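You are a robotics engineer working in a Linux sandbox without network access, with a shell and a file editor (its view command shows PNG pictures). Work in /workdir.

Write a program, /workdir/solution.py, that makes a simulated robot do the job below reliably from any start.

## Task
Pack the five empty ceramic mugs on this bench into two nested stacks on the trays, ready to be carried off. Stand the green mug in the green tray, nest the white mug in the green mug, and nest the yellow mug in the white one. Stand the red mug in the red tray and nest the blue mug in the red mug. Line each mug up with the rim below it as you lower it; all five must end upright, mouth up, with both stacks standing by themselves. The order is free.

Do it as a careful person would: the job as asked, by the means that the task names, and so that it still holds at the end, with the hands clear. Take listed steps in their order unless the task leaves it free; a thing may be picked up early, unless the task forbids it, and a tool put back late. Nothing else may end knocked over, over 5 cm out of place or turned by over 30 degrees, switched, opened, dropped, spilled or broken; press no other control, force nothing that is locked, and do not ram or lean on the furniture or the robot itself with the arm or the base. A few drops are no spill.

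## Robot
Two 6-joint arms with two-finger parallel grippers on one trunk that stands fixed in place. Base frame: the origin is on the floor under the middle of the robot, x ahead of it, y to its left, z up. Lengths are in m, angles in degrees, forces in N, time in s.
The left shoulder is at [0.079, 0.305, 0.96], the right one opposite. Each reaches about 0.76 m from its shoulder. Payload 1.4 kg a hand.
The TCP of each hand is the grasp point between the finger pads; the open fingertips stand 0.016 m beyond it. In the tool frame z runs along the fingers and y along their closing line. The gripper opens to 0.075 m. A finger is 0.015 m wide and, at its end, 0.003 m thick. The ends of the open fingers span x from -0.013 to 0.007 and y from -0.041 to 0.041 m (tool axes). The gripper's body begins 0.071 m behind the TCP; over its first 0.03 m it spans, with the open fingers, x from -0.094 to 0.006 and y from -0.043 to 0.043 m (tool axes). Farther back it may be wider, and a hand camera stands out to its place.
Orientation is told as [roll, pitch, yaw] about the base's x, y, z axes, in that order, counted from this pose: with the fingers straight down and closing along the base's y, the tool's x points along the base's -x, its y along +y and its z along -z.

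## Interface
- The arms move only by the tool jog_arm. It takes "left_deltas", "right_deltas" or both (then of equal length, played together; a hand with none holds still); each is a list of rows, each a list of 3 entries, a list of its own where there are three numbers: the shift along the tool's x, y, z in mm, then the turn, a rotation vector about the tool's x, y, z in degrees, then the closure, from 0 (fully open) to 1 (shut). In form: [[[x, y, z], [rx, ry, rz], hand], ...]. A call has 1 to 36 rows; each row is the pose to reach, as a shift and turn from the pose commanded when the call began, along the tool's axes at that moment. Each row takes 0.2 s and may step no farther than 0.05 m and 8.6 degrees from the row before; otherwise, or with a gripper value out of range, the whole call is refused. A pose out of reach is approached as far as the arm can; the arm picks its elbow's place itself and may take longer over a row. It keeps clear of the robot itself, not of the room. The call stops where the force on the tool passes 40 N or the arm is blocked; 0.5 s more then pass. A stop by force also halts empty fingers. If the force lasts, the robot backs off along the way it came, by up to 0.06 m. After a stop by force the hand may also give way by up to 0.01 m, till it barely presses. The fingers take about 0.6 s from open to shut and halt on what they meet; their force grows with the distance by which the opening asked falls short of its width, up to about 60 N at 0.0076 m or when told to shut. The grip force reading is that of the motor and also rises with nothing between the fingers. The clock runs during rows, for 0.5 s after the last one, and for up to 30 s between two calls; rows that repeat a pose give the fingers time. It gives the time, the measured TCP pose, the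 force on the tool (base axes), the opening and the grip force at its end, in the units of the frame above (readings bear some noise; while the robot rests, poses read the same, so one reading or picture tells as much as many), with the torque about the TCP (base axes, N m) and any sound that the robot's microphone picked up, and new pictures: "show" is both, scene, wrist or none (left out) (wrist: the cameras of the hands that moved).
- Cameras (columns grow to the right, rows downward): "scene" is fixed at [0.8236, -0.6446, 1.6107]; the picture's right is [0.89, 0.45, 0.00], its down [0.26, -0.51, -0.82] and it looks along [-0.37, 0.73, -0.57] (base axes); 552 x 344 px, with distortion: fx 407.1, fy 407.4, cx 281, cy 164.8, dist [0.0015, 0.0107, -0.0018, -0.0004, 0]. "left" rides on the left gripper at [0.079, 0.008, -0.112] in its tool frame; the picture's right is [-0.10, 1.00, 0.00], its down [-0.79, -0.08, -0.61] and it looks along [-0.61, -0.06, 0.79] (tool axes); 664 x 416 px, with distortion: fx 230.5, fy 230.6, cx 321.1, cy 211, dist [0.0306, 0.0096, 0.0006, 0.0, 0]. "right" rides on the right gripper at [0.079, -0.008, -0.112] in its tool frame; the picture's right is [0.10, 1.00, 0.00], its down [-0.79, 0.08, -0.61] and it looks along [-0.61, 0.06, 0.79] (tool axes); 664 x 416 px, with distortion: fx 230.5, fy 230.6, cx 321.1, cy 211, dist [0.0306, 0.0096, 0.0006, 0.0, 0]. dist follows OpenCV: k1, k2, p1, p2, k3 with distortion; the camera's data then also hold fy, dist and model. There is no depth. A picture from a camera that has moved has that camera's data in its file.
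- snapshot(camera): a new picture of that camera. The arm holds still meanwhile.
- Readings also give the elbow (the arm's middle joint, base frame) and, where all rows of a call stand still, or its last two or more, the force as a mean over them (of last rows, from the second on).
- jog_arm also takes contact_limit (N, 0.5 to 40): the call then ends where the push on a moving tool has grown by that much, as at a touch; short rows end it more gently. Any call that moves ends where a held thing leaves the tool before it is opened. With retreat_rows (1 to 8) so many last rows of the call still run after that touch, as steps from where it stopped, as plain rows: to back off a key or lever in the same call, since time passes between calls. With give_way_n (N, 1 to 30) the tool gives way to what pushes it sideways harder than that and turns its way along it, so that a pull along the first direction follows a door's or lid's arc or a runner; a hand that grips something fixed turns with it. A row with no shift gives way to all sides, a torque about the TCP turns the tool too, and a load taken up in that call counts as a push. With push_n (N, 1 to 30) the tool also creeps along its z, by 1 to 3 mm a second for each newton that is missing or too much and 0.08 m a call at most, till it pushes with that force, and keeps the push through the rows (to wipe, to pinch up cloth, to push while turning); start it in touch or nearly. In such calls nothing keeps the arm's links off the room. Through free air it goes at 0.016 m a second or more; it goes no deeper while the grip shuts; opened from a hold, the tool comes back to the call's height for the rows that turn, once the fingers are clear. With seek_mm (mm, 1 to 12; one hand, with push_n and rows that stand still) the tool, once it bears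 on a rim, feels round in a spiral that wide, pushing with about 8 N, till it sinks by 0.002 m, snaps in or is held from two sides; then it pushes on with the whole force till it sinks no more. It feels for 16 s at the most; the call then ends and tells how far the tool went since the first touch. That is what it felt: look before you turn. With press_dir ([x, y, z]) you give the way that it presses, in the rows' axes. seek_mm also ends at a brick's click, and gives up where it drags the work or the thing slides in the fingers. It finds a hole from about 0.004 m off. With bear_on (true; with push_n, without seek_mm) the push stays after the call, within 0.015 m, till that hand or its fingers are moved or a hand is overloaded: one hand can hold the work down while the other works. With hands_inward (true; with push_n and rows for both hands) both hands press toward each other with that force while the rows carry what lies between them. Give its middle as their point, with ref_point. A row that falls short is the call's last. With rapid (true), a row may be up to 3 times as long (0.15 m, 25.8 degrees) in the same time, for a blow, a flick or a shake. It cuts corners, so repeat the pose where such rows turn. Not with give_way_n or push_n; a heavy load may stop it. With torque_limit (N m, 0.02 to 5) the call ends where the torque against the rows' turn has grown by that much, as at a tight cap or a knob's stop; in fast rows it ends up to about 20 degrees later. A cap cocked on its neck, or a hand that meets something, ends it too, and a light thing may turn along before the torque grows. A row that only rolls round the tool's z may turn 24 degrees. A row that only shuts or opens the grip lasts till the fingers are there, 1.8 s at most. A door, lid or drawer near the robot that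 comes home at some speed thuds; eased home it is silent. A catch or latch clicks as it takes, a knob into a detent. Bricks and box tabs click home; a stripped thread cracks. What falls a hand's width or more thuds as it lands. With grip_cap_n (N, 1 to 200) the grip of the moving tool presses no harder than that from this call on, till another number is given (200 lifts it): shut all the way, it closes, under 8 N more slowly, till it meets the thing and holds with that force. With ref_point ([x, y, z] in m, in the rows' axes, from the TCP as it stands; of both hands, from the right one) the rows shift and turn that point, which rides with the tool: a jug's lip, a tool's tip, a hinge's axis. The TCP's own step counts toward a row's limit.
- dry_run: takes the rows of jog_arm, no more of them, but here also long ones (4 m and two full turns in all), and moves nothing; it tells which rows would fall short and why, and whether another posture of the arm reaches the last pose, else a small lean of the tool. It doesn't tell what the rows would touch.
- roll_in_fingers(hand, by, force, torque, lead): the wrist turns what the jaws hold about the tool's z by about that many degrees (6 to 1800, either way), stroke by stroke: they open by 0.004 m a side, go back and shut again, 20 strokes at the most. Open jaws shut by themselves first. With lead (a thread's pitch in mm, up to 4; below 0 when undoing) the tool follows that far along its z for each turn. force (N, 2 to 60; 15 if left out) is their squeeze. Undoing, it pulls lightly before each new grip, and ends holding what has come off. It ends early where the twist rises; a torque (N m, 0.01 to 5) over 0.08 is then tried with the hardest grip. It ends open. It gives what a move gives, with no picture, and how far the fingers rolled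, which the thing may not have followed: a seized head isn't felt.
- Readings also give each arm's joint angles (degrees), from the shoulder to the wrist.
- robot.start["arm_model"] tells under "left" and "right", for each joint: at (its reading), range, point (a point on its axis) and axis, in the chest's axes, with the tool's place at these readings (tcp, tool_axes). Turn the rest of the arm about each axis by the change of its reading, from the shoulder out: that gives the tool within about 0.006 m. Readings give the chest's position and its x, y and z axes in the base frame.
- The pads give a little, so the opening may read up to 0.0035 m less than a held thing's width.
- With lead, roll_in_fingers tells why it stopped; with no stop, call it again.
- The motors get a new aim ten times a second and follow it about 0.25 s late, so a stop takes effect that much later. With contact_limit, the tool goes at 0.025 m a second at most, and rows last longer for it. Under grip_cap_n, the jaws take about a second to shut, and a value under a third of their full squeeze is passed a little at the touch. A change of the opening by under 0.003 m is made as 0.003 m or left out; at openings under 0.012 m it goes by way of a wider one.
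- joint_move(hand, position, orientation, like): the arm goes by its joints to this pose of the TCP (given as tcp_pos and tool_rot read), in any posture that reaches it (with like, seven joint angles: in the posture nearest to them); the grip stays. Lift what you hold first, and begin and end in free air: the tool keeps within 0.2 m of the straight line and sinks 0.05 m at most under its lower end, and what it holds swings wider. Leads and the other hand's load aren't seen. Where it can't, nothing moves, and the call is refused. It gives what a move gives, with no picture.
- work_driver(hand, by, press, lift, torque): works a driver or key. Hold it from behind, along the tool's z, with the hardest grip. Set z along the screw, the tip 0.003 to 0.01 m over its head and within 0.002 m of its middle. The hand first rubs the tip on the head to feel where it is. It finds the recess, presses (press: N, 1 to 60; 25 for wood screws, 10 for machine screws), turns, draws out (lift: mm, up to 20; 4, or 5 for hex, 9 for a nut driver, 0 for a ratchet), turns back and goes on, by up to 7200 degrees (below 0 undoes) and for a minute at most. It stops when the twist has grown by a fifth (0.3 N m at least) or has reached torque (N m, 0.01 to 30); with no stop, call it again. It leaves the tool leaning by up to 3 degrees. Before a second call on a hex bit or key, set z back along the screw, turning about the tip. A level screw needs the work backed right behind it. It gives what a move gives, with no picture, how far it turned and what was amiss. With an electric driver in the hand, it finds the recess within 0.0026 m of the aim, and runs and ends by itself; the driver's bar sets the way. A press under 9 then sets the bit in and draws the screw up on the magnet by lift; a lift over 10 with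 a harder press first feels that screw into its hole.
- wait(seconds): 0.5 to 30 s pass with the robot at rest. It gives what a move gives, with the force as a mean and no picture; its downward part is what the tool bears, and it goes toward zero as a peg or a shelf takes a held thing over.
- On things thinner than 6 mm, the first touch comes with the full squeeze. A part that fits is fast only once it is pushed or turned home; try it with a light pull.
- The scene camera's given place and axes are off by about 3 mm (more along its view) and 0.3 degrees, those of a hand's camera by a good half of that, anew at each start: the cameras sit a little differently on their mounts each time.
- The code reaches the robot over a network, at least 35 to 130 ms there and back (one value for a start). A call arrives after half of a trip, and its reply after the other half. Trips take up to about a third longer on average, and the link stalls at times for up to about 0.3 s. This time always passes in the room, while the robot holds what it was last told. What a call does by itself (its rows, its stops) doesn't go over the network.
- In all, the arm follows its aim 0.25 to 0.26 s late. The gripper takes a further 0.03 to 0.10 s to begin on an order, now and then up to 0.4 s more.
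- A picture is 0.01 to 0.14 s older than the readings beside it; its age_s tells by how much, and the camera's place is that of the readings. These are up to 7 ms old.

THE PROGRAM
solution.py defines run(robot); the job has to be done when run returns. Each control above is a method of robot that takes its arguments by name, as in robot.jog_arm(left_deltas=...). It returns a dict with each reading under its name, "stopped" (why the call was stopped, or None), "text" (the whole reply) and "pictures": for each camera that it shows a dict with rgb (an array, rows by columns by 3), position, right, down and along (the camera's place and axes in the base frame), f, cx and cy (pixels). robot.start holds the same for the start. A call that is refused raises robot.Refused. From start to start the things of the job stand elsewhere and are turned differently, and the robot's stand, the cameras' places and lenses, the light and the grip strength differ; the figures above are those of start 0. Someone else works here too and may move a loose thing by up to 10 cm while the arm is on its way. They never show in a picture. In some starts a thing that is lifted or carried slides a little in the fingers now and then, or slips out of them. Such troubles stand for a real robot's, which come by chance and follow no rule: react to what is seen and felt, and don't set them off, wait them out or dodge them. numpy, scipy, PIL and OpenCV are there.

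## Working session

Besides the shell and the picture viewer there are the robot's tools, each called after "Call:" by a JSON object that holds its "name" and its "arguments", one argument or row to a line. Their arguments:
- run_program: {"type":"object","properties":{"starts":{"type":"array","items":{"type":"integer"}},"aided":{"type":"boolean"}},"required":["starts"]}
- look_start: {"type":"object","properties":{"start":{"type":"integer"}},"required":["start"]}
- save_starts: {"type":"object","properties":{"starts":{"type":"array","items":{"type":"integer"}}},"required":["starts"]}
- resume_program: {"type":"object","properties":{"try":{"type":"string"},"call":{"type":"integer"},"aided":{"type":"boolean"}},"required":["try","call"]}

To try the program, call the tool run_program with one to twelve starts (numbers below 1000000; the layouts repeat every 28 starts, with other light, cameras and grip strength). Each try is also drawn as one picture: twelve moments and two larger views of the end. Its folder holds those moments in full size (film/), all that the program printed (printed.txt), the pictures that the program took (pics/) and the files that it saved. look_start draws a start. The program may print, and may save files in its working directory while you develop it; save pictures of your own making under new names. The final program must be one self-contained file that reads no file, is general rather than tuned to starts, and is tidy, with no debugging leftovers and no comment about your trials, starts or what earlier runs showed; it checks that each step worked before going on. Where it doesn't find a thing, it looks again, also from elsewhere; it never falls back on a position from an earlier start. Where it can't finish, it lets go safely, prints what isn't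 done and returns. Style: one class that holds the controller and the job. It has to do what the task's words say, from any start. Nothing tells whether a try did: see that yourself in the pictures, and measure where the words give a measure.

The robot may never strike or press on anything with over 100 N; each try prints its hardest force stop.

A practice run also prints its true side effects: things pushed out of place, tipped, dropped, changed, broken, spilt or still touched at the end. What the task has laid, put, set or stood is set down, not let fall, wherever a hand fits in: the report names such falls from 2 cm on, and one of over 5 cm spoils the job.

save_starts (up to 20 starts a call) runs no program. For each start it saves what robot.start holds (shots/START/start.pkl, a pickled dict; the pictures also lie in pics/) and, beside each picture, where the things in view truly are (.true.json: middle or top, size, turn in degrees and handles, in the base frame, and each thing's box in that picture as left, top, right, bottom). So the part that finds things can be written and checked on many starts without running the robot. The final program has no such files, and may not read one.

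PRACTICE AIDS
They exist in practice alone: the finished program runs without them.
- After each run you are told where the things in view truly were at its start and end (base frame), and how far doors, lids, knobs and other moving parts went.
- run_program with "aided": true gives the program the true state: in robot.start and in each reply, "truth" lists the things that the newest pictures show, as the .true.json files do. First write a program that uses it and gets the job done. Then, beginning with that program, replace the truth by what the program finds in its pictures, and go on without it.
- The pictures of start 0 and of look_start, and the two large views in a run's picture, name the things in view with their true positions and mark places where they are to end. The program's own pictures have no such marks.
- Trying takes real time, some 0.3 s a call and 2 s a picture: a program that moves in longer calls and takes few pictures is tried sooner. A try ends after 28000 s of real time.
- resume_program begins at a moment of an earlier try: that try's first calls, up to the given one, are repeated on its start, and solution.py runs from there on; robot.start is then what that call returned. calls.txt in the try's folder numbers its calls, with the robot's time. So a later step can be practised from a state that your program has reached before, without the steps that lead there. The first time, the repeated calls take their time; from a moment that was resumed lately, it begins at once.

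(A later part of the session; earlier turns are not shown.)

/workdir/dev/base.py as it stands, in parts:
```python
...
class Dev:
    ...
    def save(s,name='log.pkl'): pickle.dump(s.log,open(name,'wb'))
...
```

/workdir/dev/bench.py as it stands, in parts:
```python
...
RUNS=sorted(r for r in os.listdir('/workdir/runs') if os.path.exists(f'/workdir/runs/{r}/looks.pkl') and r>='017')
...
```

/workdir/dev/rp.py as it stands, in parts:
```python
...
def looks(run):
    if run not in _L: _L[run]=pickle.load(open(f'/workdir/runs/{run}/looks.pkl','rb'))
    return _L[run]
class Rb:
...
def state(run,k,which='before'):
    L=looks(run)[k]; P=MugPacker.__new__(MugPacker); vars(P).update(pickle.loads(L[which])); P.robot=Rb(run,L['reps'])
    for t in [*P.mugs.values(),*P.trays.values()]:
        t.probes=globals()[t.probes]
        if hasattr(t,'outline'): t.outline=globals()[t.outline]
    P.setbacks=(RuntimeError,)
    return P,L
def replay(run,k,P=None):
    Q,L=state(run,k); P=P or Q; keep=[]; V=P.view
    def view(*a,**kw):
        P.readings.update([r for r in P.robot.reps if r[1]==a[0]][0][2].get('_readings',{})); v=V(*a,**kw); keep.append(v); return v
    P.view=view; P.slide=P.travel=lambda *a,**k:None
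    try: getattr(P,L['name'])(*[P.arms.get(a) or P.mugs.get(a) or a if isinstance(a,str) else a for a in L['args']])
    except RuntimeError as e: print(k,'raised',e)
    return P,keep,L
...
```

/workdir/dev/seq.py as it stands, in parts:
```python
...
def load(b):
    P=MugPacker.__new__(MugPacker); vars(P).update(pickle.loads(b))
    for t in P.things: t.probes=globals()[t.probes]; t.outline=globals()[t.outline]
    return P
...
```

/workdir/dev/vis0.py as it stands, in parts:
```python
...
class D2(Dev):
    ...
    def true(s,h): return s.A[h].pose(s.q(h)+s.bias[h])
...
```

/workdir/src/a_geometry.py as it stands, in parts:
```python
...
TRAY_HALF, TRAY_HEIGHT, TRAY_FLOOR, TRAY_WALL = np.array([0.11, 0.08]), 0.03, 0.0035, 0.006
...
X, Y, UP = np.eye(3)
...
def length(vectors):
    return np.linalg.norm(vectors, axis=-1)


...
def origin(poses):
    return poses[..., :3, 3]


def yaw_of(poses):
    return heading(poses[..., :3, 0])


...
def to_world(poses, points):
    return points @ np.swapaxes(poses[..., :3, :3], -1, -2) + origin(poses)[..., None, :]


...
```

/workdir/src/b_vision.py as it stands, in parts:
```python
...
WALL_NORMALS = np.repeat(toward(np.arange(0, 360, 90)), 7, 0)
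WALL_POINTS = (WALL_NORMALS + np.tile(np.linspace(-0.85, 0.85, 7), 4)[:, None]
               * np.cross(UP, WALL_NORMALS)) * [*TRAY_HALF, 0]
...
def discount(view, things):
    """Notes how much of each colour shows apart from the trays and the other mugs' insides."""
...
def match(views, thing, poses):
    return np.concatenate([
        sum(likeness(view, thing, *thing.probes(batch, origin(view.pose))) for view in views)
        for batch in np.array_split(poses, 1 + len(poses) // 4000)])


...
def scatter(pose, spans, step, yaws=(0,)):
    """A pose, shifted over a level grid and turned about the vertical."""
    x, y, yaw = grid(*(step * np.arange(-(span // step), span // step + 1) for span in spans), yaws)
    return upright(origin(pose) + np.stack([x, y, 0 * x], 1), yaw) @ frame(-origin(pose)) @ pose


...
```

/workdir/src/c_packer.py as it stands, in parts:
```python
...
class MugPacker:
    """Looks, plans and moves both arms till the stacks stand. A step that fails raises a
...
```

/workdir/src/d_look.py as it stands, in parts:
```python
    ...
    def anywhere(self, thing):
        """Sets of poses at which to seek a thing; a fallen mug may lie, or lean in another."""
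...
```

```bash
cd /workdir && cat dev/hook_log.py dev/rp.py dev/mkresume.py dev/bench.py; ls runs dev
```

```text
# ---- development logging
import pickle,copy,traceback,time as _t
np.set_printoptions(precision=1,suppress=True,linewidth=200)
LOG=open('log.txt','w'); LOOKS=[]; STATE=Record(n=0,reps=[],depth=0,pics=0)
def say(*a): print(*a,file=LOG,flush=True)
class Spy:
    def __init__(s,r): s.r=r; s.start=r.start; s.Refused=r.Refused
    def __getattr__(s,k):
        def call(**kw):
            rep=getattr(s.r,k)(**kw); STATE.n+=1; STATE.clock=rep.get('clock')
            if k=='snapshot': STATE.reps.append((STATE.n,kw['camera'],{**rep,'_readings':{a:b for a,b in STATE.P.readings.items() if a not in('pictures','text','truth')},'pictures':{c:{a:b for a,b in p.items() if a!='rgb'} for c,p in rep['pictures'].items()}}))
            if rep.get('stopped'): say('   STOP',STATE.n,rep['stopped'])
            return rep
        return call
def true_mugs(reps):
    return [t for n,c,r in reps for t in r.get('truth',[]) if t['name']=='mug']
def wrap_method(name,brief=None):
    f=getattr(MugPacker,name)
    def g(self,*a,**k):
        say(f'{STATE.n:3} '+' '*STATE.depth+name,brief(self,*a) if brief else ''); STATE.depth+=1
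        try: return f(self,*a,**k)
        except RuntimeError as e: say('    '+' '*STATE.depth+'! '+name,e); raise
        finally: STATE.depth-=1
    setattr(MugPacker,name,g)
def wrap_look(name):
    f=getattr(MugPacker,name)
    def g(self,*a,**k):
        before=pickle.dumps({k:v for k,v in plain(self).items()}); STATE.reps=[]; old={c:m.pose for c,m in self.mugs.items()}; t=_t.process_time()
        try: return f(self,*a,**k)
        finally:
            args=[getattr(x,'colour',None) or getattr(x,'name',None) or x for x in a]
            LOOKS.append(dict(name=name,args=args,before=before,after=pickle.dumps(plain(self)),reps=STATE.reps))
            s=f'{STATE.n:3} '+' '*STATE.depth+f'{name}#{len(LOOKS)-1} {_t.process_time()-t:.0f}s'
            for c,m in self.mugs.items():
                if m.pose is not None and old[c] is not None:
                    w,an=distance(old[c],m.pose)
                    if w>.003 or an>5: s+=f' {c}~{1000*w:.0f}mm/{an:.0f}°'
            if name!='look': s+=' '+' '.join(f'{c[0]}{m.found:.0f}/{m.in_view}'+'P'*bool(m.placed)+('F%.0f'%tilt_of(m.pose))*m.fallen if m.pose is not None else c+'?' for c,m in self.mugs.items())
            for arm in self.arms.values():
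                if arm.held: m=arm.held; s+=f' held w{1000*self.width(arm):.1f} tilt{tilt_of(m.pose):.1f} z{1000*(origin(m.pose)[2]-BENCH):.0f} e{m.found:.0f}/{m.in_view} pitch{180-tilt_of(np.linalg.inv(arm.grip)):.0f}'
            for m in self.mugs.values():
                if m.level and not m.placed and m.pose is not None and m.below.pose is not None and length(origin(m.pose)-seat_in(m.below.pose))<.05: s+=f' {m.colour}-seat {1000*(origin(m.pose)-seat_in(m.below.pose))} t{tilt_of(m.pose):.1f}'
            say(s)
    setattr(MugPacker,name,g)
def plain(self):
    D={k:v for k,v in vars(self).items() if k not in('robot','readings','setbacks') and not callable(v)}
    D['readings']={k:v for k,v in self.readings.items() if k not in('pictures','text','truth')}
    D=copy.deepcopy(D)
    for t in D['things']: t.probes=t.probes.__name__; t.outline=t.outline.__name__
    return D
for n in('look','survey','review'): wrap_look(n)
wrap_method('advance',lambda s,m:m.colour)
wrap_method('pick',lambda s,m,p:f"{p.arm.name} {'handle' if p.by_handle else 'rim'} pitch {180-tilt_of(p.grasp):.0f} at {origin(m.pose)[:2]*100} yaw {yaw_of(m.pose):.0f} to {origin(p.goal)[:2]*100} yaw {yaw_of(p.goal):.0f}")
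for n in('set_down','put_aside','nest','lower','let_go','watch','empty_hand','swivel'):
    if hasattr(MugPacker,n): wrap_method(n)
def run(robot):
    t=_t.time(); c=_t.process_time()
    STATE.P=MugPacker(Spy(robot))
    try: STATE.P.run()
    except Exception: say(traceback.format_exc()[-700:]); print(traceback.format_exc()[-150:])
    finally: say('end',STATE.n,STATE.clock,f'{_t.time()-t:.0f}s cpu {_t.process_time()-c:.0f}s'); pickle.dump(LOOKS,open('looks.pkl','wb'))
"""replay of logged looks"""
import sys,time,pickle,glob
from PIL import Image
exec(''.join(open('/workdir/src/'+f).read()+'\n' for f in('a_geometry.py','b_vision.py','c_packer.py','d_look.py','e_job.py')))
np.set_printoptions(precision=1,suppress=True,linewidth=200)
_L={}
def looks(run):
    if run not in _L: _L[run]=pickle.load(open(f'/workdir/runs/{run}/looks.pkl','rb'))
    return _L[run]
class Rb:
    def __init__(s,run,reps): s.run=run; s.reps=list(reps)
    def snapshot(s,camera):
        k=[i for i,r in enumerate(s.reps) if r[1]==camera][0]; n,c,r=s.reps[k]
        if sum(r[1]==camera for r in s.reps)>1: s.reps.pop(k)
        order=[q[0] for L in looks(s.run) for q in L['reps']]
        f=[x for x in sorted(glob.glob(f'/workdir/runs/{s.run}/pics/*.png'),key=lambda x:int(x.split('/')[-1].split('_')[0])) if '/000_' not in x][order.index(n):]
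        assert c in f[0].split('/')[-1]
        return {**r,'pictures':{c:{**r['pictures'][c],'rgb':np.array(Image.open(f[0]).convert('RGB'))}}}
def state(run,k,which='before'):
    L=looks(run)[k]; P=MugPacker.__new__(MugPacker); vars(P).update(pickle.loads(L[which])); P.robot=Rb(run,L['reps'])
    for t in [*P.mugs.values(),*P.trays.values()]:
        t.probes=globals()[t.probes]
        if hasattr(t,'outline'): t.outline=globals()[t.outline]
    P.setbacks=(RuntimeError,)
    return P,L
def replay(run,k,P=None):
    Q,L=state(run,k); P=P or Q; keep=[]; V=P.view
    def view(*a,**kw):
        P.readings.update([r for r in P.robot.reps if r[1]==a[0]][0][2].get('_readings',{})); v=V(*a,**kw); keep.append(v); return v
    P.view=view; P.slide=P.travel=lambda *a,**k:None
    try: getattr(P,L['name'])(*[P.arms.get(a) or P.mugs.get(a) or a if isinstance(a,str) else a for a in L['args']])
    except RuntimeError as e: print(k,'raised',e)
    return P,keep,L
def truth(L):
    out=[]
    for n,c,r in L['reps']:
        for t in r.get('truth',[]):
            if t['name']=='mug' and t not in out: out.append(t)
    return out
def true_of(L,m):
    mid=to_world(m.pose,np.array([[0,0,.0475]]))[0]; T=truth(L)
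    if not T: return None,None
    M=[np.array(t['centre'])-.0188*toward(t['yaw']) for t in T]; i=np.argmin([length(x-mid) for x in M]); return M[i],T[i]
def tile(P,v,centre=None,half=.13,size=400,edges=()):
    if centre is None: s=1; M=np.array([[1.,0,0],[0,1,0]]); wh=v.rgb.shape[1::-1]
    else:
        p=project(v,centre); s=size/2/(v.focal[0]*half/max(to_local(v.pose,centre)[2],.1)); up=unit(project(v,centre+.01*UP)-p)
        R=np.array([[-up[1],up[0]],[-up[0],-up[1]]])*s; M=np.c_[R,size/2-R@p]; wh=(size,size)
    im=cv2.warpAffine((v.rgb**.75*255).astype(np.uint8),M,wh,flags=cv2.INTER_CUBIC)
    m=cv2.warpAffine((v.free_depth<9).astype(np.uint8),M,wh); cv2.drawContours(im,cv2.findContours(m,cv2.RETR_LIST,cv2.CHAIN_APPROX_SIMPLE)[0],-1,(0,255,255),1)
    def dots(px,c,r=1):
        for q in px: cv2.circle(im,tuple(np.clip(M@[*q,1],-9e3,9e3).round().astype(int).tolist()),r if centre is not None else 0,c,-1)
    for g in P.mugs.values():
        if g.pose is None: continue
        dots(project(v,to_world(g.pose,HANDLE)),(255,128,0))
        pts,rates,off,cl=find_edges(v,g,.001,P.hidden); px=project(v,pts) if len(pts) else np.zeros((0,2)); good=(cl>.5)&(abs(off)<.5)
        dots(px[good],(0,255,0) if g.colour!='green' else (255,255,0)); dots(px[~good],(255,0,255))
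    for t in P.trays.values():
        if t.pose is not None: dots(project(v,to_world(t.pose,WALL_POINTS)+TRAY_HEIGHT*UP),(255,255,255))
    return im
def sheet(tiles,cols,name='dev/s.png'):
    H=max(t.shape[0] for t in tiles); W=max(t.shape[1] for t in tiles); tiles=[np.pad(t,((0,H-t.shape[0]),(0,W-t.shape[1]),(0,0))) for t in tiles]; tiles+=[tiles[0]*0]*(-len(tiles)%cols)
    Image.fromarray(np.vstack([np.hstack(tiles[j:j+cols]) for j in range(0,len(tiles),cols)])).save('/workdir/'+name)
if __name__=='__main__':
    # run colour half k k k
    run,col,half=sys.argv[1:4]; tiles=[]
    for k in map(int,sys.argv[4:]):
        P,V,L=replay(run,k)
        for v in V: tiles.append(tile(P,v,None if col=='-' else origin(P.mugs[col].pose)+(.01 if origin(P.mugs[col].pose)[2]>.95 else .05)*UP,float(half))); cv2.putText(tiles[-1],str(k),(4,18),0,.6,(255,255,255),2)
    sheet(tiles,4 if col!='-' else 2)
"""mkresume.py RUN k [adopt arm] : builds solution.py that goes on from the state after look k"""
import sys; sys.path.insert(0,'/workdir/dev')
from seq import *
import base64,subprocess
run,k=sys.argv[1],int(sys.argv[2])
b=pickle.load(open(f'/workdir/dev/seq/{run}.pkl','rb'))[k][1] if run<'020' else looks(run)[k]['after']
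print('last call of that look:',looks(run)[k]['reps'][-1][0])
code=open('/workdir/dev/hook_log.py').read()+f'''
import base64
def _survey(self):
    D=pickle.loads(base64.b64decode({base64.b64encode(b)!r})); D.pop('setbacks',None); D['readings'].update(self.readings); vars(self).update(D)
    for t in self.things: t.probes=globals()[t.probes]; t.outline=globals()[t.outline]
    for n in {sys.argv[3:]!r}: self.arms[n].load=0.; self.adopt_reading(self.arms[n])
    if 'RESUME' in globals(): return RESUME(self)
    for arm in self.arms.values(): self.empty_hand(arm)
    self.review()
MugPacker.survey=_survey
'''
open('/tmp/hook_r.py','w').write(code); subprocess.run(['bash','/workdir/dev/build.sh','/tmp/hook_r.py'])
"""errors of logged looks against the truth"""
import sys; sys.path.insert(0,'/workdir/dev')
from rp import *
import os
COL=['green','white','yellow','red','blue']
_T={}
def true_track(run):
    """per look: colour -> truth entry (identified by continuity with the estimates)"""
    if run in _T: return _T[run]
    from scipy.optimize import linear_sum_assignment as lsa
    out=[]
    for k,L in enumerate(looks(run)):
        P,_=state(run,k,'after'); T=[]
        for n,c,r in L['reps'][-3:]:
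            for t in r.get('truth',[]):
                if t['name']=='mug' and all(length(np.array(t['centre'])-u['centre'])>.01 for u in T): T.append(t)
        cs=[c for c in COL if P.mugs[c].pose is not None]
        if not T or not cs: out.append({}); continue
        est=np.array([to_world(P.mugs[c].pose,np.array([[.0188,0,.0475]]))[0] for c in cs])
        D=length(est[:,None]-np.array([t['centre'] for t in T]))
        i,j=lsa(D); out.append({cs[a]:T[b] for a,b in zip(i,j) if D[a,b]<.13})
    _T[run]=out; return out
def true_mid(t):
    c=np.array(t['centre']); h=np.array(t['handles'][0])-c if t.get('handles') else None
    if t.get('tilt',0)<3 or h is None: return c-.0188*toward(t['yaw'])
    # handle point lies level with the centre in the mug's frame (about)
    return c-.0188*unit(h)
def errors(P,T):
    E={}
    for c,t in T.items():
        m=P.mugs[c]
        if m.pose is None: continue
        E[c]=(1000*(to_world(m.pose,np.array([[0,0,.0475]]))[0]-true_mid(t)),tilt_of(m.pose)-t.get('tilt',0),wrap(yaw_of(m.pose)-t['yaw']),t.get('tilt',0))
    return E
def report(run,k,P,L,T,lim=7):
    E=errors(P,T); bad=[]
    if not E: return bad
    med=np.median([e[0] for e in E.values()],0)
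    for c,(d,dt,dy,t) in E.items():
        focus=L['name']!='look' or c==L['args'][0] or P.mugs[L['args'][0]].below is P.mugs[c]
        if length(d-med)>(lim if focus else 12) or abs(dt)>5 or (focus and abs(dy)>18): bad.append(f'{c[0]}{"*" if any(a.held is P.mugs[c] for a in P.arms.values()) else ""}:{length(d-med):.0f}mm t{dt:+.0f}({t}) y{dy:+.0f}')
    return bad
RUNS=sorted(r for r in os.listdir('/workdir/runs') if os.path.exists(f'/workdir/runs/{r}/looks.pkl') and r>='017')
if __name__=='__main__':
    for run in sys.argv[1:] or RUNS:
        TT=true_track(run); s=[]
        for k,L in enumerate(looks(run)):
            P,_=state(run,k,'after'); b=report(run,k,P,L,TT[k])
            if b: s.append(f'#{k} '+' '.join(b))
        print(run,len(TT),len(s),' | '.join(s)[:520])
dev:
base.py
bench.py
both.sh
build.sh
chroma.pkl
chroma.py
chroma2.py
crop.py
e1.py
e10.py
e2.py
e3.py
e4.py
e5.py
e6.py
e7.py
e8.py
e9.py
fit.pkl
hook_log.py
hook_survey.py
kin.py
lay.py
lyreach.py
m0.png
m18.png
m27.png
m9.png
maps.py
mkresume.py
model.py
mont.py
nesterr.py
par.sh
prof.py
renest.py
rp.py
s.png
seq
seq.py
seq.txt
sheet.py
sim.py
stack.py
stats.py
stats2.py
stats3.py
sv0.png
sv1.png
sv11.png
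sv12.png
sv13.png
sv2.png
sv21.png
sv25.png
sv3.png
sv5.png
sv7.png
sv9.png
t.py
thandle.py
trev.py
trev2.py
trueposes.pkl
truthviews.py
tsurvey.py
vis0.py
z.png
z.py

runs:
003_start0
004_start6
005_start6
006_start6
007_start6
008_start6
009_start17
009_start27
009_start4
010_start23
010_start27
010_start32
010_start4
011_start27
012_start4
013_start4
014_start4
015_start0
015_start1
015_start11
015_start12
015_start13
015_start2
015_start21
015_start25
015_start3
015_start5
015_start7
015_start9
016_start1
016_start5
017_start1
017_start5
018_start0
018_start2
018_start4
018_start6
019_start10
019_start11
019_start12
019_start13
019_start14
019_start15
019_start3
019_start7
019_start8
019_start9
020_start6
021_start6
022_start6
023_start10
023_start14
023_start16
023_start18
023_start19
023_start20
023_start22
023_start24
023_start26
023_start45
```

```bash
cd /workdir && cat runs/023_start14/log.txt; cat > dev/tsv.py <<'EOF'
"""replay the surveys of logged runs: errors against the truth"""
import sys; sys.path.insert(0,'/workdir/dev')
from bench import *
def fresh(run):
    P,L=state(run,0)
    # bring old states up to date
    return P,L
for run in sys.argv[1:]:
    t=time.process_time()
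    P,V,L=replay(run,0)
    print(run,len(V),f'{time.process_time()-t:.0f}s',' '.join(f'{x.name[0]+x.name.split()[1][0]}{x.found:.0f}/{x.in_view}' if x.pose is not None else x.name+'?' for x in P.things))
EOF
python3 dev/tsv.py 023_start14; python3 dev/rp.py 023_start14 - 0 0
```

```text
 21 survey#0 25s g148/226 w154/198 y189/234 r200/234 b166/199
end 21 None 84s cpu 25s
0 raised not all mugs and trays are to be seen
023_start14 9 35s green tray? rt52/67 gm148/226 wm154/198 ym189/234 rm200/234 bm166/199
0 raised not all mugs and trays are to be seen
```

View /workdir/dev/s.png

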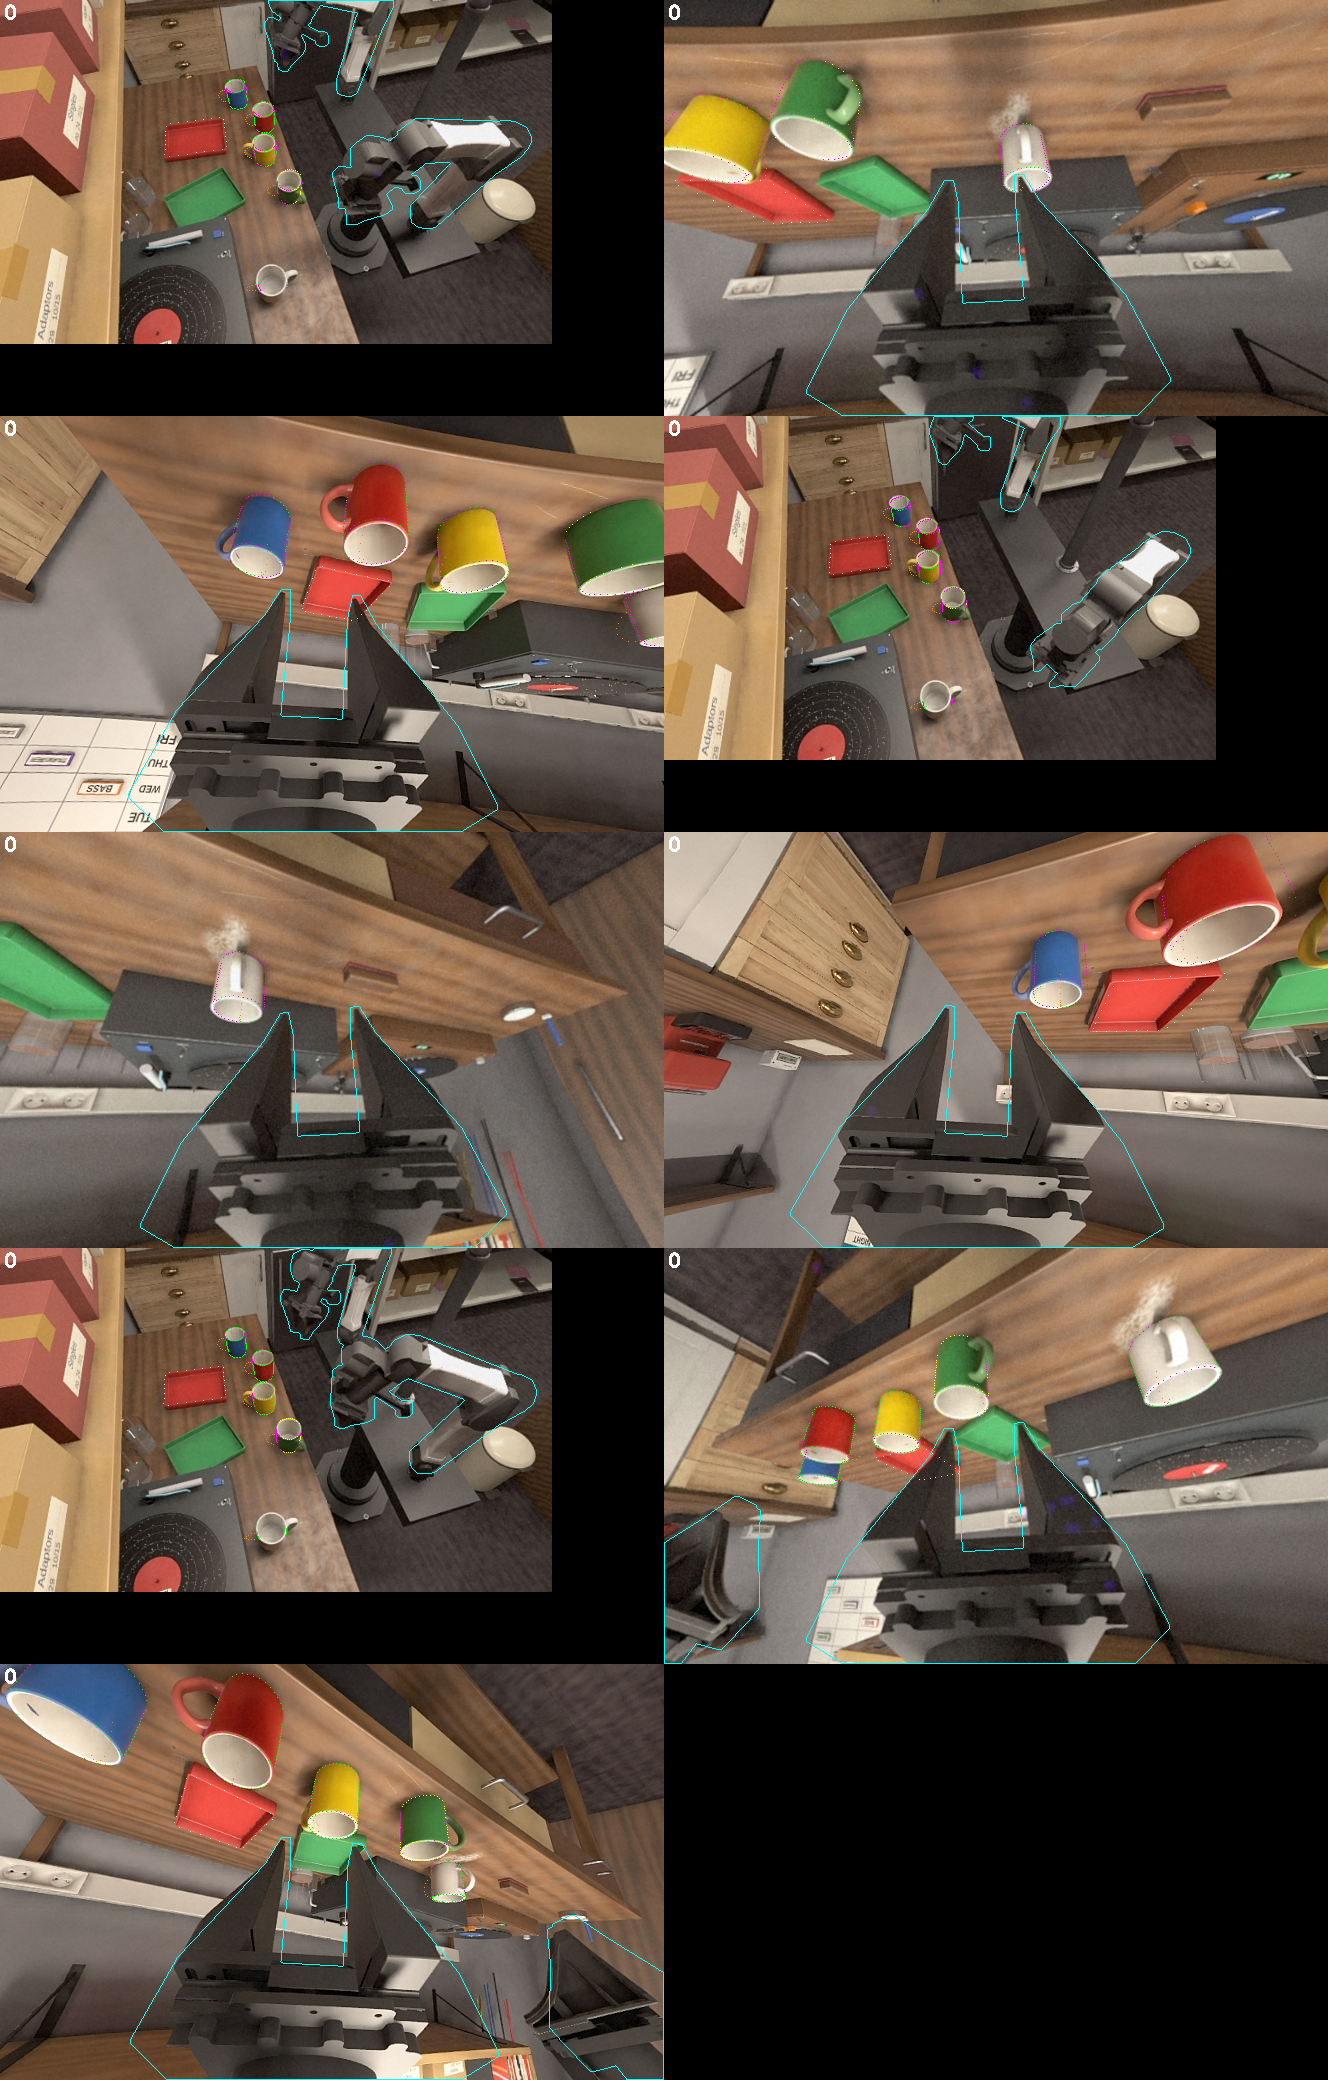

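```bash
cd /workdir && cat > /tmp/t.py <<'EOF'
import sys; sys.path.insert(0,'/workdir/dev')
from rp import *
run='023_start14'
P,L=state(run,0)
print([ (t['name'],t.get('centre'),t.get('yaw'),t.get('size')) for n,c,r in L['reps'][:1] for t in r['truth']])
P.readings.update(L['reps'][0][2]['_readings'])
v=P.view('scene')
for name,tray in P.trays.items():
    discount(v,[])
    poses=P.anywhere(tray)[0]; s=match([v],tray,poses); b=poses[s.argmax()]
    print(name,s.max(),origin(b)*100,yaw_of(b))
    fine=scatter(b,(0.012,0.012),0.002,np.arange(-6,7,2)); s=match([v],tray,fine); b=fine[s.argmax()]
    print(' fine',s.max(),origin(b)*100,yaw_of(b))
im=np.hstack([v.rgb,np.dstack([v.maps['red'],v.maps['green'],0*v.maps['red']])])
Image.fromarray((cv2.resize(im,None,fx=1.5,fy=1.5)*255).astype(np.uint8)).save('dev/s.png')
EOF
python3 /tmp/t.py
```

```text
[('mug', [0.434, 0.108, 0.927], 118.0, [0.116, 0.078, 0.095]), ('passed tray', None, 19.0, [0.208, 0.148]), ('mug', [0.553, 0.367, 0.927], -173.0, [0.116, 0.078, 0.095]), ('mug', [0.499, -0.083, 0.927], -18.0, [0.116, 0.078, 0.095]), ('mug', [0.444, -0.251, 0.927], -100.0, [0.116, 0.078, 0.095]), ('repair tray', None, -5.0, [0.208, 0.148]), ('mug', [0.528, -0.406, 0.927], -75.0, [0.116, 0.078, 0.095]), ('record cleaner pump button', [0.682, 0.225, 1.014], None, None), ('velvet brush', [0.507, 0.605, 0.896], -90.0, [0.11, 0.03, 0.033]), ('record bench beige drawer', [0.555, 0.305, 0.757], None, None), ('record bench black drawer', [0.555, -0.275, 0.757], None, None), ('repair tray', [0.714, -0.227, 0.895], -5.0, [0.22, 0.16, 0.03])]
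green 0.2628529787063599 [72.2  3.6 88. ] 19.999999999940474
 fine 0.7149789609014988 [71.6  4.  88. ] 17.999999999997797
red 0.3252648532390594 [ 71. -24.  88.] -9.999999999942126
 fine 0.8530803769826889 [ 71.6 -23.4  88. ] -5.999999999999515
```

```bash
cd /workdir && cat > /tmp/t.py <<'EOF'
import sys; sys.path.insert(0,'/workdir/dev')
import rp
from rp import *
run='023_start14'
F=rp.fit_edges
def fe(views,things,hidden):
    r=F(views,things,hidden); print('  fit %.1f'%r,' '.join(f'{x.name[0]+x.name.split()[1][0]}{x.found:.0f}/{x.in_view}' for x in things),[ (origin(x.pose)[:2]*100,round(float(yaw_of(x.pose)))) for x in things if not x.is_mug]); return r
rp.fit_edges=fe
P,V,L=replay(run,0)
EOF
python3 /tmp/t.py
```

```text
  fit 370.6 gm120/202 wm68/102 ym168/226 rm128/150 bm83/99 []
  fit 371.1 gm121/204 wm68/102 ym168/226 rm128/150 bm83/99 []
  fit 285.2 gm32/197 wm70/105 ym173/223 rm127/150 bm87/102 []
  fit 364.6 gm118/204 wm69/104 ym169/226 rm127/150 bm84/99 []
  fit 304.1 gm31/68 wm95/112 ym60/80 rm129/152 bm133/158 []
  fit 308.6 gt14/55 gm31/68 wm103/112 ym60/80 rm127/152 bm134/158 [(array([67.3,  2.9]), 20)]
  fit 483.7 gm149/224 wm43/166 ym189/234 rm201/234 bm167/199 []
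  fit 513.7 rt50/67 gm149/226 wm43/166 ym189/234 rm202/234 bm165/199 [(array([ 71.2, -22.8]), -6)]
  fit 614.0 rt52/67 gm148/226 wm154/198 ym189/234 rm200/234 bm166/199 [(array([ 71. , -22.8]), -5)]
  fit 554.7 rt49/66 gm145/226 wm114/198 ym189/234 rm202/234 bm166/200 [(array([ 70.7, -23. ]), -5)]
  fit 506.6 rt50/67 gm149/226 wm32/140 ym189/234 rm200/234 bm165/199 [(array([ 71.2, -22.9]), -6)]
0 raised not all mugs and trays are to be seen
```

```bash
cd /workdir && ls shots | tr '\n' ' '; cat > dev/ttray.py <<'EOF'
import sys; sys.path.insert(0,'/workdir/dev')
import rp
from bench import *
def probes(w):
    def tray_probes(poses, eye):
        walls, normals = to_world(poses, WALL_POINTS), WALL_NORMALS @ np.swapaxes(poses[:, :3, :3], 1, 2)
        far = (((eye - walls) * normals).sum(-1) < 0)[..., None]
        edge, outward = walls + far * TRAY_HEIGHT * UP, w * (normals + np.where(far, UP, -UP))
        return [edge - outward, edge + outward], None
    return tray_probes
seen=set()
for run in RUNS:
    L=looks(run)[0]
    if L['name']!='survey' or run.split('_')[1] in seen: continue
    seen.add(run.split('_')[1])
    P,L=state(run,0); P.readings.update(L['reps'][0][2].get('_readings',{}))
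    v=P.view('scene'); discount(v,[])
    T={t['name']:t for n,c,r in L['reps'] for t in r['truth'] if 'tray' in t['name'] and t.get('yaw') is not None}
    out=run
    for name,tray in P.trays.items():
        ts=[t for t in T.values()]
        cs=np.array([(t.get('centre') or t.get('top') or t.get('middle'))[:2] for t in ts]); c=cs[cs[:,1].argmax() if name=='green' else cs[:,1].argmin()]
        poses=P.anywhere(tray)[0]; d=length(origin(poses)[:,:2]-c)
        out+=' | '+name
        for w in (.003,.006,.009):
            tray.probes=probes(w); s=match([v],tray,poses)
            out+=f'  {s[d<.025].max():.2f}/{s[d>.04].max():.2f}({1000*d[s.argmax()]:.0f})'
    print(out)
EOF
python3 dev/ttray.py
```

```text
0 1 10 11 12 13 14 15 16 17 18 19 2 20 21 22 23 24 25 26 27 3 4 5 6 7 8 9 Traceback (most recent call last):
  File "/workdir/dev/ttray.py", line 23, in <module>
    poses=P.anywhere(tray)[0]; d=length(origin(poses)[:,:2]-c)
          ~~~~~~~~~~^^^^^^
  File "<string>", line 1095, in anywhere
AttributeError: 'types.SimpleNamespace' object has no attribute 'is_mug'
```

```bash
cd /workdir && sed -n 1,60p dev/seq.py; cat dev/tsurvey.py | head -50; cat shots/14/pics/*scene*.true.json | head -c 1200; ls shots/14 shots/14/pics
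```

```text
"""sequential replay of a run's looks with the present estimator"""
import sys; sys.path.insert(0,'/workdir/dev')
from bench import *
import copy
def fresh(run):
    B,L=state(run,0); P=B
    for a in P.arms.values():
        a.doubt,a.seen_at=leeway(.012,.012,3,3),a.command
    for t in P.trays.values(): vars(t).update(name=t.colour+' tray',is_mug=False,outline=tray_outline,hub=np.zeros(3),pose=None)
    for t in P.mugs.values(): vars(t).update(name=t.colour+' mug',is_mug=True,outline=mug_outline,hub=MUG_HUB,pose=None,votes=0.,fallen=False)
    P.things=[*P.trays.values(),*P.mugs.values()]
    return P
def carry_over(P,run,k):
    """emulates what the job did between look k-1 and look k"""
    A,_=state(run,k-1,'after'); B,L=state(run,k); P.readings=dict(B.readings)
    for n,a in P.arms.items():
        b,o=B.arms[n],A.arms[n]
        if b.held and not a.held:
            m=a.held=P.mugs[b.held.colour]; hand=A.mugs[m.colour].pose@np.linalg.inv(b.grip)
            a.grip=np.linalg.inv(tool_pose(a,solve(a,hand)-b.bias+a.bias))@m.pose; a.by_handle=b.by_handle
        elif a.held and not b.held:
            m=a.held; a.held=None; bp=B.mugs[m.colour].pose
            if bp is None: m.pose=None; m.fallen=True; continue
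            if not np.allclose(bp,A.mugs[m.colour].pose):
                ap=A.mugs[m.colour].pose
                m.pose=upright(origin(bp)+(pivot(m)-to_world(ap,MUG_HUB[None])[0])*[1,1,0],yaw_of(bp)+yaw_of(m.pose)-yaw_of(ap))
            m.leeway,m.votes,m.fallen=P.freedom(m,.005),.5*np.exp(-.5*(SPINS/20)**2),False
    for c,m in P.mugs.items():
        if B.mugs[c].placed and not A.mugs[c].placed:
            try: P.settle(m)
            except RuntimeError as e: print(run,k,c,e)
        if P.holder(m): m.placed=False
def do(P,run,k):
    L=looks(run)[k]; P.robot=Rb(run,L['reps']); keep=[]
    def view(c):
        P.readings.update([r for r in P.robot.reps if r[1]==c][0][2].get('_readings',{})); v=MugPacker.view(P,c); keep.append(v); return v
    P.view=view; P.slide=P.travel=lambda *a,**k:None
    try: getattr(P,L['name'])(*[P.arms.get(a) or P.mugs.get(a) or a if isinstance(a,str) else a for a in L['args']])
    except RuntimeError as e: print(run,k,'raised',e)
    finally: del P.view,P.slide,P.travel,P.robot
    return keep,L
def dump(P):
    Q=copy.deepcopy(P)
    for t in Q.things: t.probes=t.probes.__name__; t.outline=t.outline.__name__
    return pickle.dumps(vars(Q))
def load(b):
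    P=MugPacker.__new__(MugPacker); vars(P).update(pickle.loads(b))
    for t in P.things: t.probes=globals()[t.probes]; t.outline=globals()[t.outline]
    return P
def mine(run,k,which=0): return load(pickle.load(open(f'/workdir/dev/seq/{run}.pkl','rb'))[k][which])
FITS=[]; _fit=fit_edges
def fit_edges(views,things,hidden):
    start={t.name:pivot(t) for t in things}; r=_fit(views,things,hidden)
    FITS.append((r,{t.name:(t.found,t.in_view,start[t.name],pivot(t),tilt_of(t.pose)) for t in things})); return r
import rp; rp.fit_edges=fit_edges
_weigh=MugPacker.weigh
def weigh(self,*a): _weigh(self,*a)
MugPacker.weigh=weigh
if __name__=='__main__':
    os.makedirs('/workdir/dev/seq',exist_ok=True)
import sys,time,pickle
sys.path.insert(0,'/workdir/dev'); from lay import layout
exec(''.join(open('src/'+f).read() for f in('a_geometry.py','b_vision.py','c_packer.py','d_look.py')))
np.set_printoptions(precision=3,suppress=True,linewidth=200)
class R:
    def snapshot(s,camera): s.n+=1; return s.reps[camera]
def setup(path):
    D=pickle.load(open(path,'rb')); r=R(); r.start=D['start']; r.reps=D['reps']; r.n=0
    P=MugPacker(r); P.readings.update(D['readings']); P.slide=lambda *a,**k:None
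    return P,D
def draw(P,views,name):
    from PIL import Image
    ims=[]
    for v in views:
        k=1; im=cv2.resize((v.rgb*255).astype(np.uint8),None,fx=k,fy=k,interpolation=cv2.INTER_CUBIC)
        m=cv2.resize((v.free_depth<9).astype(np.uint8),None,fx=k,fy=k,interpolation=cv2.INTER_NEAREST)
        cs,_=cv2.findContours(m,cv2.RETR_LIST,cv2.CHAIN_APPROX_SIMPLE); cv2.drawContours(im,cs,-1,(0,255,255),1)
        def dots(pts,c):
            for p in project(v,pts): cv2.circle(im,tuple(((p+.5)*k).astype(int).tolist()),0,c,-1)
        for g in P.mugs.values():
            if g.pose is not None: dots(mug_outline(g.pose,origin(v.pose))[0],(255,0,255)); dots(to_world(g.pose,HANDLE),(255,0,255))
        for t in P.trays.values():
            if t.pose is not None: dots(to_world(t.pose,WALL_POINTS)+TRAY_HEIGHT*UP,(255,255,0))
        ims.append(im)
    Image.fromarray(np.hstack([ims[0]]+[i[:344] for i in ims[1:]])).save(name)
if __name__=='__main__':
  import glob
  for i in map(int,sys.argv[1:]):
    P,D=setup(sorted(glob.glob(f'runs/*_start{i}/survey.pkl'))[-1]); L=layout(i%28); t=time.time(); keep=[]
    V=P.view
    def view(c): v=V(c); keep.append(v); return v
    P.view=view
    try: P.survey()
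    except RuntimeError as e: print(i,'ERR',e)
    s=f'{i} n{P.robot.n} {time.time()-t:.0f}s '
    for (c,y),k in zip(L['mugs'],['white','green','yellow','red','blue']):
        m=P.mugs[k]
        s+=f'{k[0]}:'+('none ' if m.pose is None else f'{1000*(origin(m.pose)-c)[0]:.0f},{1000*(origin(m.pose)-c)[1]:.0f}/{wrap(yaw_of(m.pose)-y):.0f}° s{m.score:.1f} e{m.edges:.0f} | ')
    for k,tr in P.trays.items():
        s+=f'T{k[0]}:'+('none ' if tr.pose is None else f'{1000*(origin(tr.pose)-L[k][0])[0]:.0f},{1000*(origin(tr.pose)-L[k][0])[1]:.0f}/{wrap(2*(yaw_of(tr.pose)-L[k][1]))/2:.0f}° s{tr.score:.1f} ')
    print(s,"front",round(P.front-(L['drawer'][0]-.155),3),'mach',P.machine-L['drawer'][:2]-[.08,.47],flush=True)
    draw(P,keep[-3:],f'dev/sv{i}.png')
{"time_s": 0.0, "things": [{"name": "mug", "centre": [0.434, 0.108, 0.927], "size": [0.116, 0.078, 0.095], "yaw": 118.0, "tilt": 0, "foot_top_z": [0.88, 0.975], "handles": [[0.408, 0.155, 0.935]], "box": [276, 170, 306, 205]}, {"name": "passed tray", "top": [0.715, 0.044, 0.883], "size": [0.208, 0.148], "yaw": 19.0}, {"name": "mug", "centre": [0.553, 0.367, 0.927], "size": [0.116, 0.078, 0.095], "yaw": -173.0, "tilt": 0, "foot_top_z": [0.88, 0.975], "handles": [[0.5, 0.361, 0.935]], "box": [256, 264, 298, 303]}, {"name": "mug", "centre": [0.499, -0.083, 0.927], "size": [0.116, 0.078, 0.095], "yaw": -18.0, "tilt": 0, "foot_top_z": [0.88, 0.975], "handles": [[0.55, -0.1, 0.935]], "box": [243, 134, 275, 167]}, {"name": "mug", "centre": [0.444, -0.251, 0.927], "size": [0.116, 0.078, 0.095], "yaw": -100.0, "tilt": 0, "foot_top_z": [0.88, 0.975], "handles": [[0.435, -0.303, 0.935]], "box": [252, 100, 273, 134]}, {"name": "repair tray", "top": [0.714, -0.227, 0.883], "size": [0.208, 0.148], "yaw": -5.0}, {"name": "mug", "centre":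 [0.528, -0.406, 0.927], "size": [0.116, 0.078, 0.095], "yaw": -75.0, "tilt": 0, "foot_top_z": [0.88, 0.975], "handles": [[0.541, -0.458, 0.935]], "box": [225, 79shots/14:
pics
start.pkl

shots/14/pics:
000_left.json
000_left.png
000_left.true.json
000_right.json
000_right.png
000_right.true.json
000_scene.json
000_scene.png
000_scene.true.json
```

```bash
cd /workdir && cat > dev/ttray.py <<'EOF'
import sys,json; sys.path.insert(0,'/workdir/dev')
import rp
from bench import *
def probes(w):
    def tray_probes(poses, eye):
        walls, normals = to_world(poses, WALL_POINTS), WALL_NORMALS @ np.swapaxes(poses[:, :3, :3], 1, 2)
        far = (((eye - walls) * normals).sum(-1) < 0)[..., None]
        edge, outward = walls + far * TRAY_HEIGHT * UP, w * (normals + np.where(far, UP, -UP))
        return [edge - outward, edge + outward], None
    return tray_probes
class R:
    Refused=KeyError
    def __init__(s,D): s.start=D
    def snapshot(s,camera): return s.start
def shot(i):
    D=pickle.load(open(f'/workdir/shots/{i}/start.pkl','rb')); P=MugPacker(R(D))
    T=[t for c in('scene','left','right') for t in json.load(open(f'/workdir/shots/{i}/pics/000_{c}.true.json'))['things']]
    return P,T
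if __name__=='__main__':
  for i in sys.argv[1:]:
    P,T=shot(i); v=P.view('scene'); discount(v,[]); out=i
    for name,tray in P.trays.items():
        ts=[t for t in T if t['name']==('passed tray' if name=='green' else 'repair tray')]
        if not ts: out+=' | none'; continue
        c=np.array((ts[0].get('top') or ts[0]['centre'])[:2])
        poses=P.anywhere(tray)[0]; d=length(origin(poses)[:,:2]-c)
        out+=' | '+name[0]
        for w in (.003,.006,.009):
            tray.probes=probes(w); s=match([v],tray,poses)
            out+=f'  {s[d<.025].max():.2f}/{s[d>.04].max():.2f}({1000*d[s.argmax()]:.0f})'
    print(out)
EOF
python3 dev/ttray.py $(seq 0 27)
```

```text
0 | g  0.31/0.22(15)  0.59/0.32(25)  0.85/0.40(14) | r  0.35/0.14(8)  0.89/0.27(8)  0.99/0.32(8)
1 | g  0.36/0.12(0)  0.72/0.31(0)  0.72/0.36(0) | r  0.49/0.20(8)  0.80/0.30(8)  0.95/0.32(8)
2 | g  0.58/0.17(10)  0.99/0.28(10)  1.00/0.30(10) | r  0.26/0.16(2)  0.67/0.24(11)  0.86/0.36(11)
3 | g  0.43/0.20(5)  0.91/0.27(5)  1.00/0.32(5) | r  0.69/0.23(3)  0.81/0.32(12)  0.98/0.32(15)
4 | g  0.69/0.24(12)  1.00/0.35(12)  1.00/0.44(12) | r  0.73/0.27(7)  0.97/0.32(17)  1.00/0.54(17)
5 | g  0.47/0.11(9)  0.80/0.26(9)  0.93/0.30(9) | r  0.36/0.21(8)  0.93/0.28(8)  0.85/0.34(8)
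6 | g  0.13/0.27(45)  0.97/0.30(10)  1.00/0.33(10) | r  0.56/0.23(11)  0.96/0.28(11)  1.00/0.28(11)
7 | g  0.30/0.24(22)  0.98/0.28(11)  1.00/0.35(11) | r  0.51/0.16(20)  0.81/0.30(20)  0.97/0.38(20)
8 | g  0.40/0.23(12)  0.74/0.32(12)  0.77/0.32(12) | r  0.46/0.13(6)  0.86/0.23(6)  0.98/0.28(6)
9 | g  0.36/0.13(19)  0.71/0.27(19)  0.97/0.32(8) | r  0.45/0.13(20)  0.81/0.28(20)  0.93/0.39(20)
10 | g  0.33/0.28(12)  0.75/0.32(15)  0.99/0.35(15) | r  0.42/0.17(12)  0.76/0.29(18)  0.97/0.34(12)
11 | g  0.56/0.25(9)  0.93/0.28(9)  0.96/0.32(9) | r  0.48/0.12(17)  0.86/0.29(6)  1.00/0.37(6)
12 | g  0.61/0.28(4)  0.74/0.34(4)  0.81/0.41(14) | r  0.58/0.17(6)  0.86/0.26(6)  0.97/0.28(6)
13 | g  0.60/0.21(4)  0.87/0.27(8)  1.00/0.31(8) | r  0.83/0.22(2)  0.94/0.28(2)  0.99/0.30(2)
14 | g  0.25/0.20(11)  0.78/0.27(11)  0.83/0.32(11) | r  0.33/0.13(14)  0.69/0.30(14)  0.96/0.32(14)
15 | g  0.55/0.16(13)  0.87/0.28(13)  1.00/0.28(13) | r  0.84/0.18(10)  0.99/0.28(10)  1.00/0.31(10)
16 | g  0.36/0.12(20)  0.74/0.27(20)  0.96/0.32(20) | r  0.43/0.13(15)  0.85/0.28(15)  1.00/0.34(15)
17 | g  0.63/0.27(6)  0.94/0.33(6)  0.95/0.36(6) | r  0.47/0.12(3)  0.86/0.27(3)  1.00/0.31(3)
18 | g  0.09/0.29(45)  0.64/0.29(5)  0.91/0.37(7) | r  0.38/0.12(5)  0.73/0.25(5)  0.92/0.28(7)
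19 | g  0.63/0.10(6)  0.96/0.29(6)  1.00/0.32(6) | r  0.51/0.14(2)  0.92/0.26(2)  0.99/0.28(2)
20 | g  0.43/0.20(13)  0.76/0.32(13)  0.97/0.32(13) | r  0.24/0.29(42)  0.51/0.32(2)  0.55/0.35(10)
21 | g  0.50/0.15(9)  0.88/0.28(9)  1.00/0.33(9) | r  0.58/0.19(5)  0.94/0.27(5)  1.00/0.35(5)
22 | g  0.45/0.17(7)  0.71/0.47(19)  0.93/0.50(19) | r  0.40/0.17(9)  0.71/0.28(9)  0.90/0.44(9)
23 | g  0.43/0.07(2)  0.85/0.26(2)  0.99/0.27(2) | r  0.43/0.06(2)  0.87/0.23(2)  0.99/0.30(2)
24 | g  0.42/0.17(13)  0.75/0.26(13)  0.96/0.36(13) | r  0.75/0.16(8)  1.00/0.30(8)  1.00/0.32(8)
25 | g  0.27/0.21(16)  0.58/0.35(16)  0.75/0.39(16) | r  0.52/0.15(9)  0.83/0.27(9)  0.96/0.29(9)
26 | g  0.58/0.29(13)  0.98/0.32(13)  1.00/0.37(25) | r  0.15/0.10(27)  0.57/0.37(39)  0.77/0.71(27)
27 | g  0.26/0.18(11)  0.84/0.28(11)  1.00/0.31(8) | r  0.46/0.09(6)  0.76/0.28(6)  0.99/0.35(6)
```

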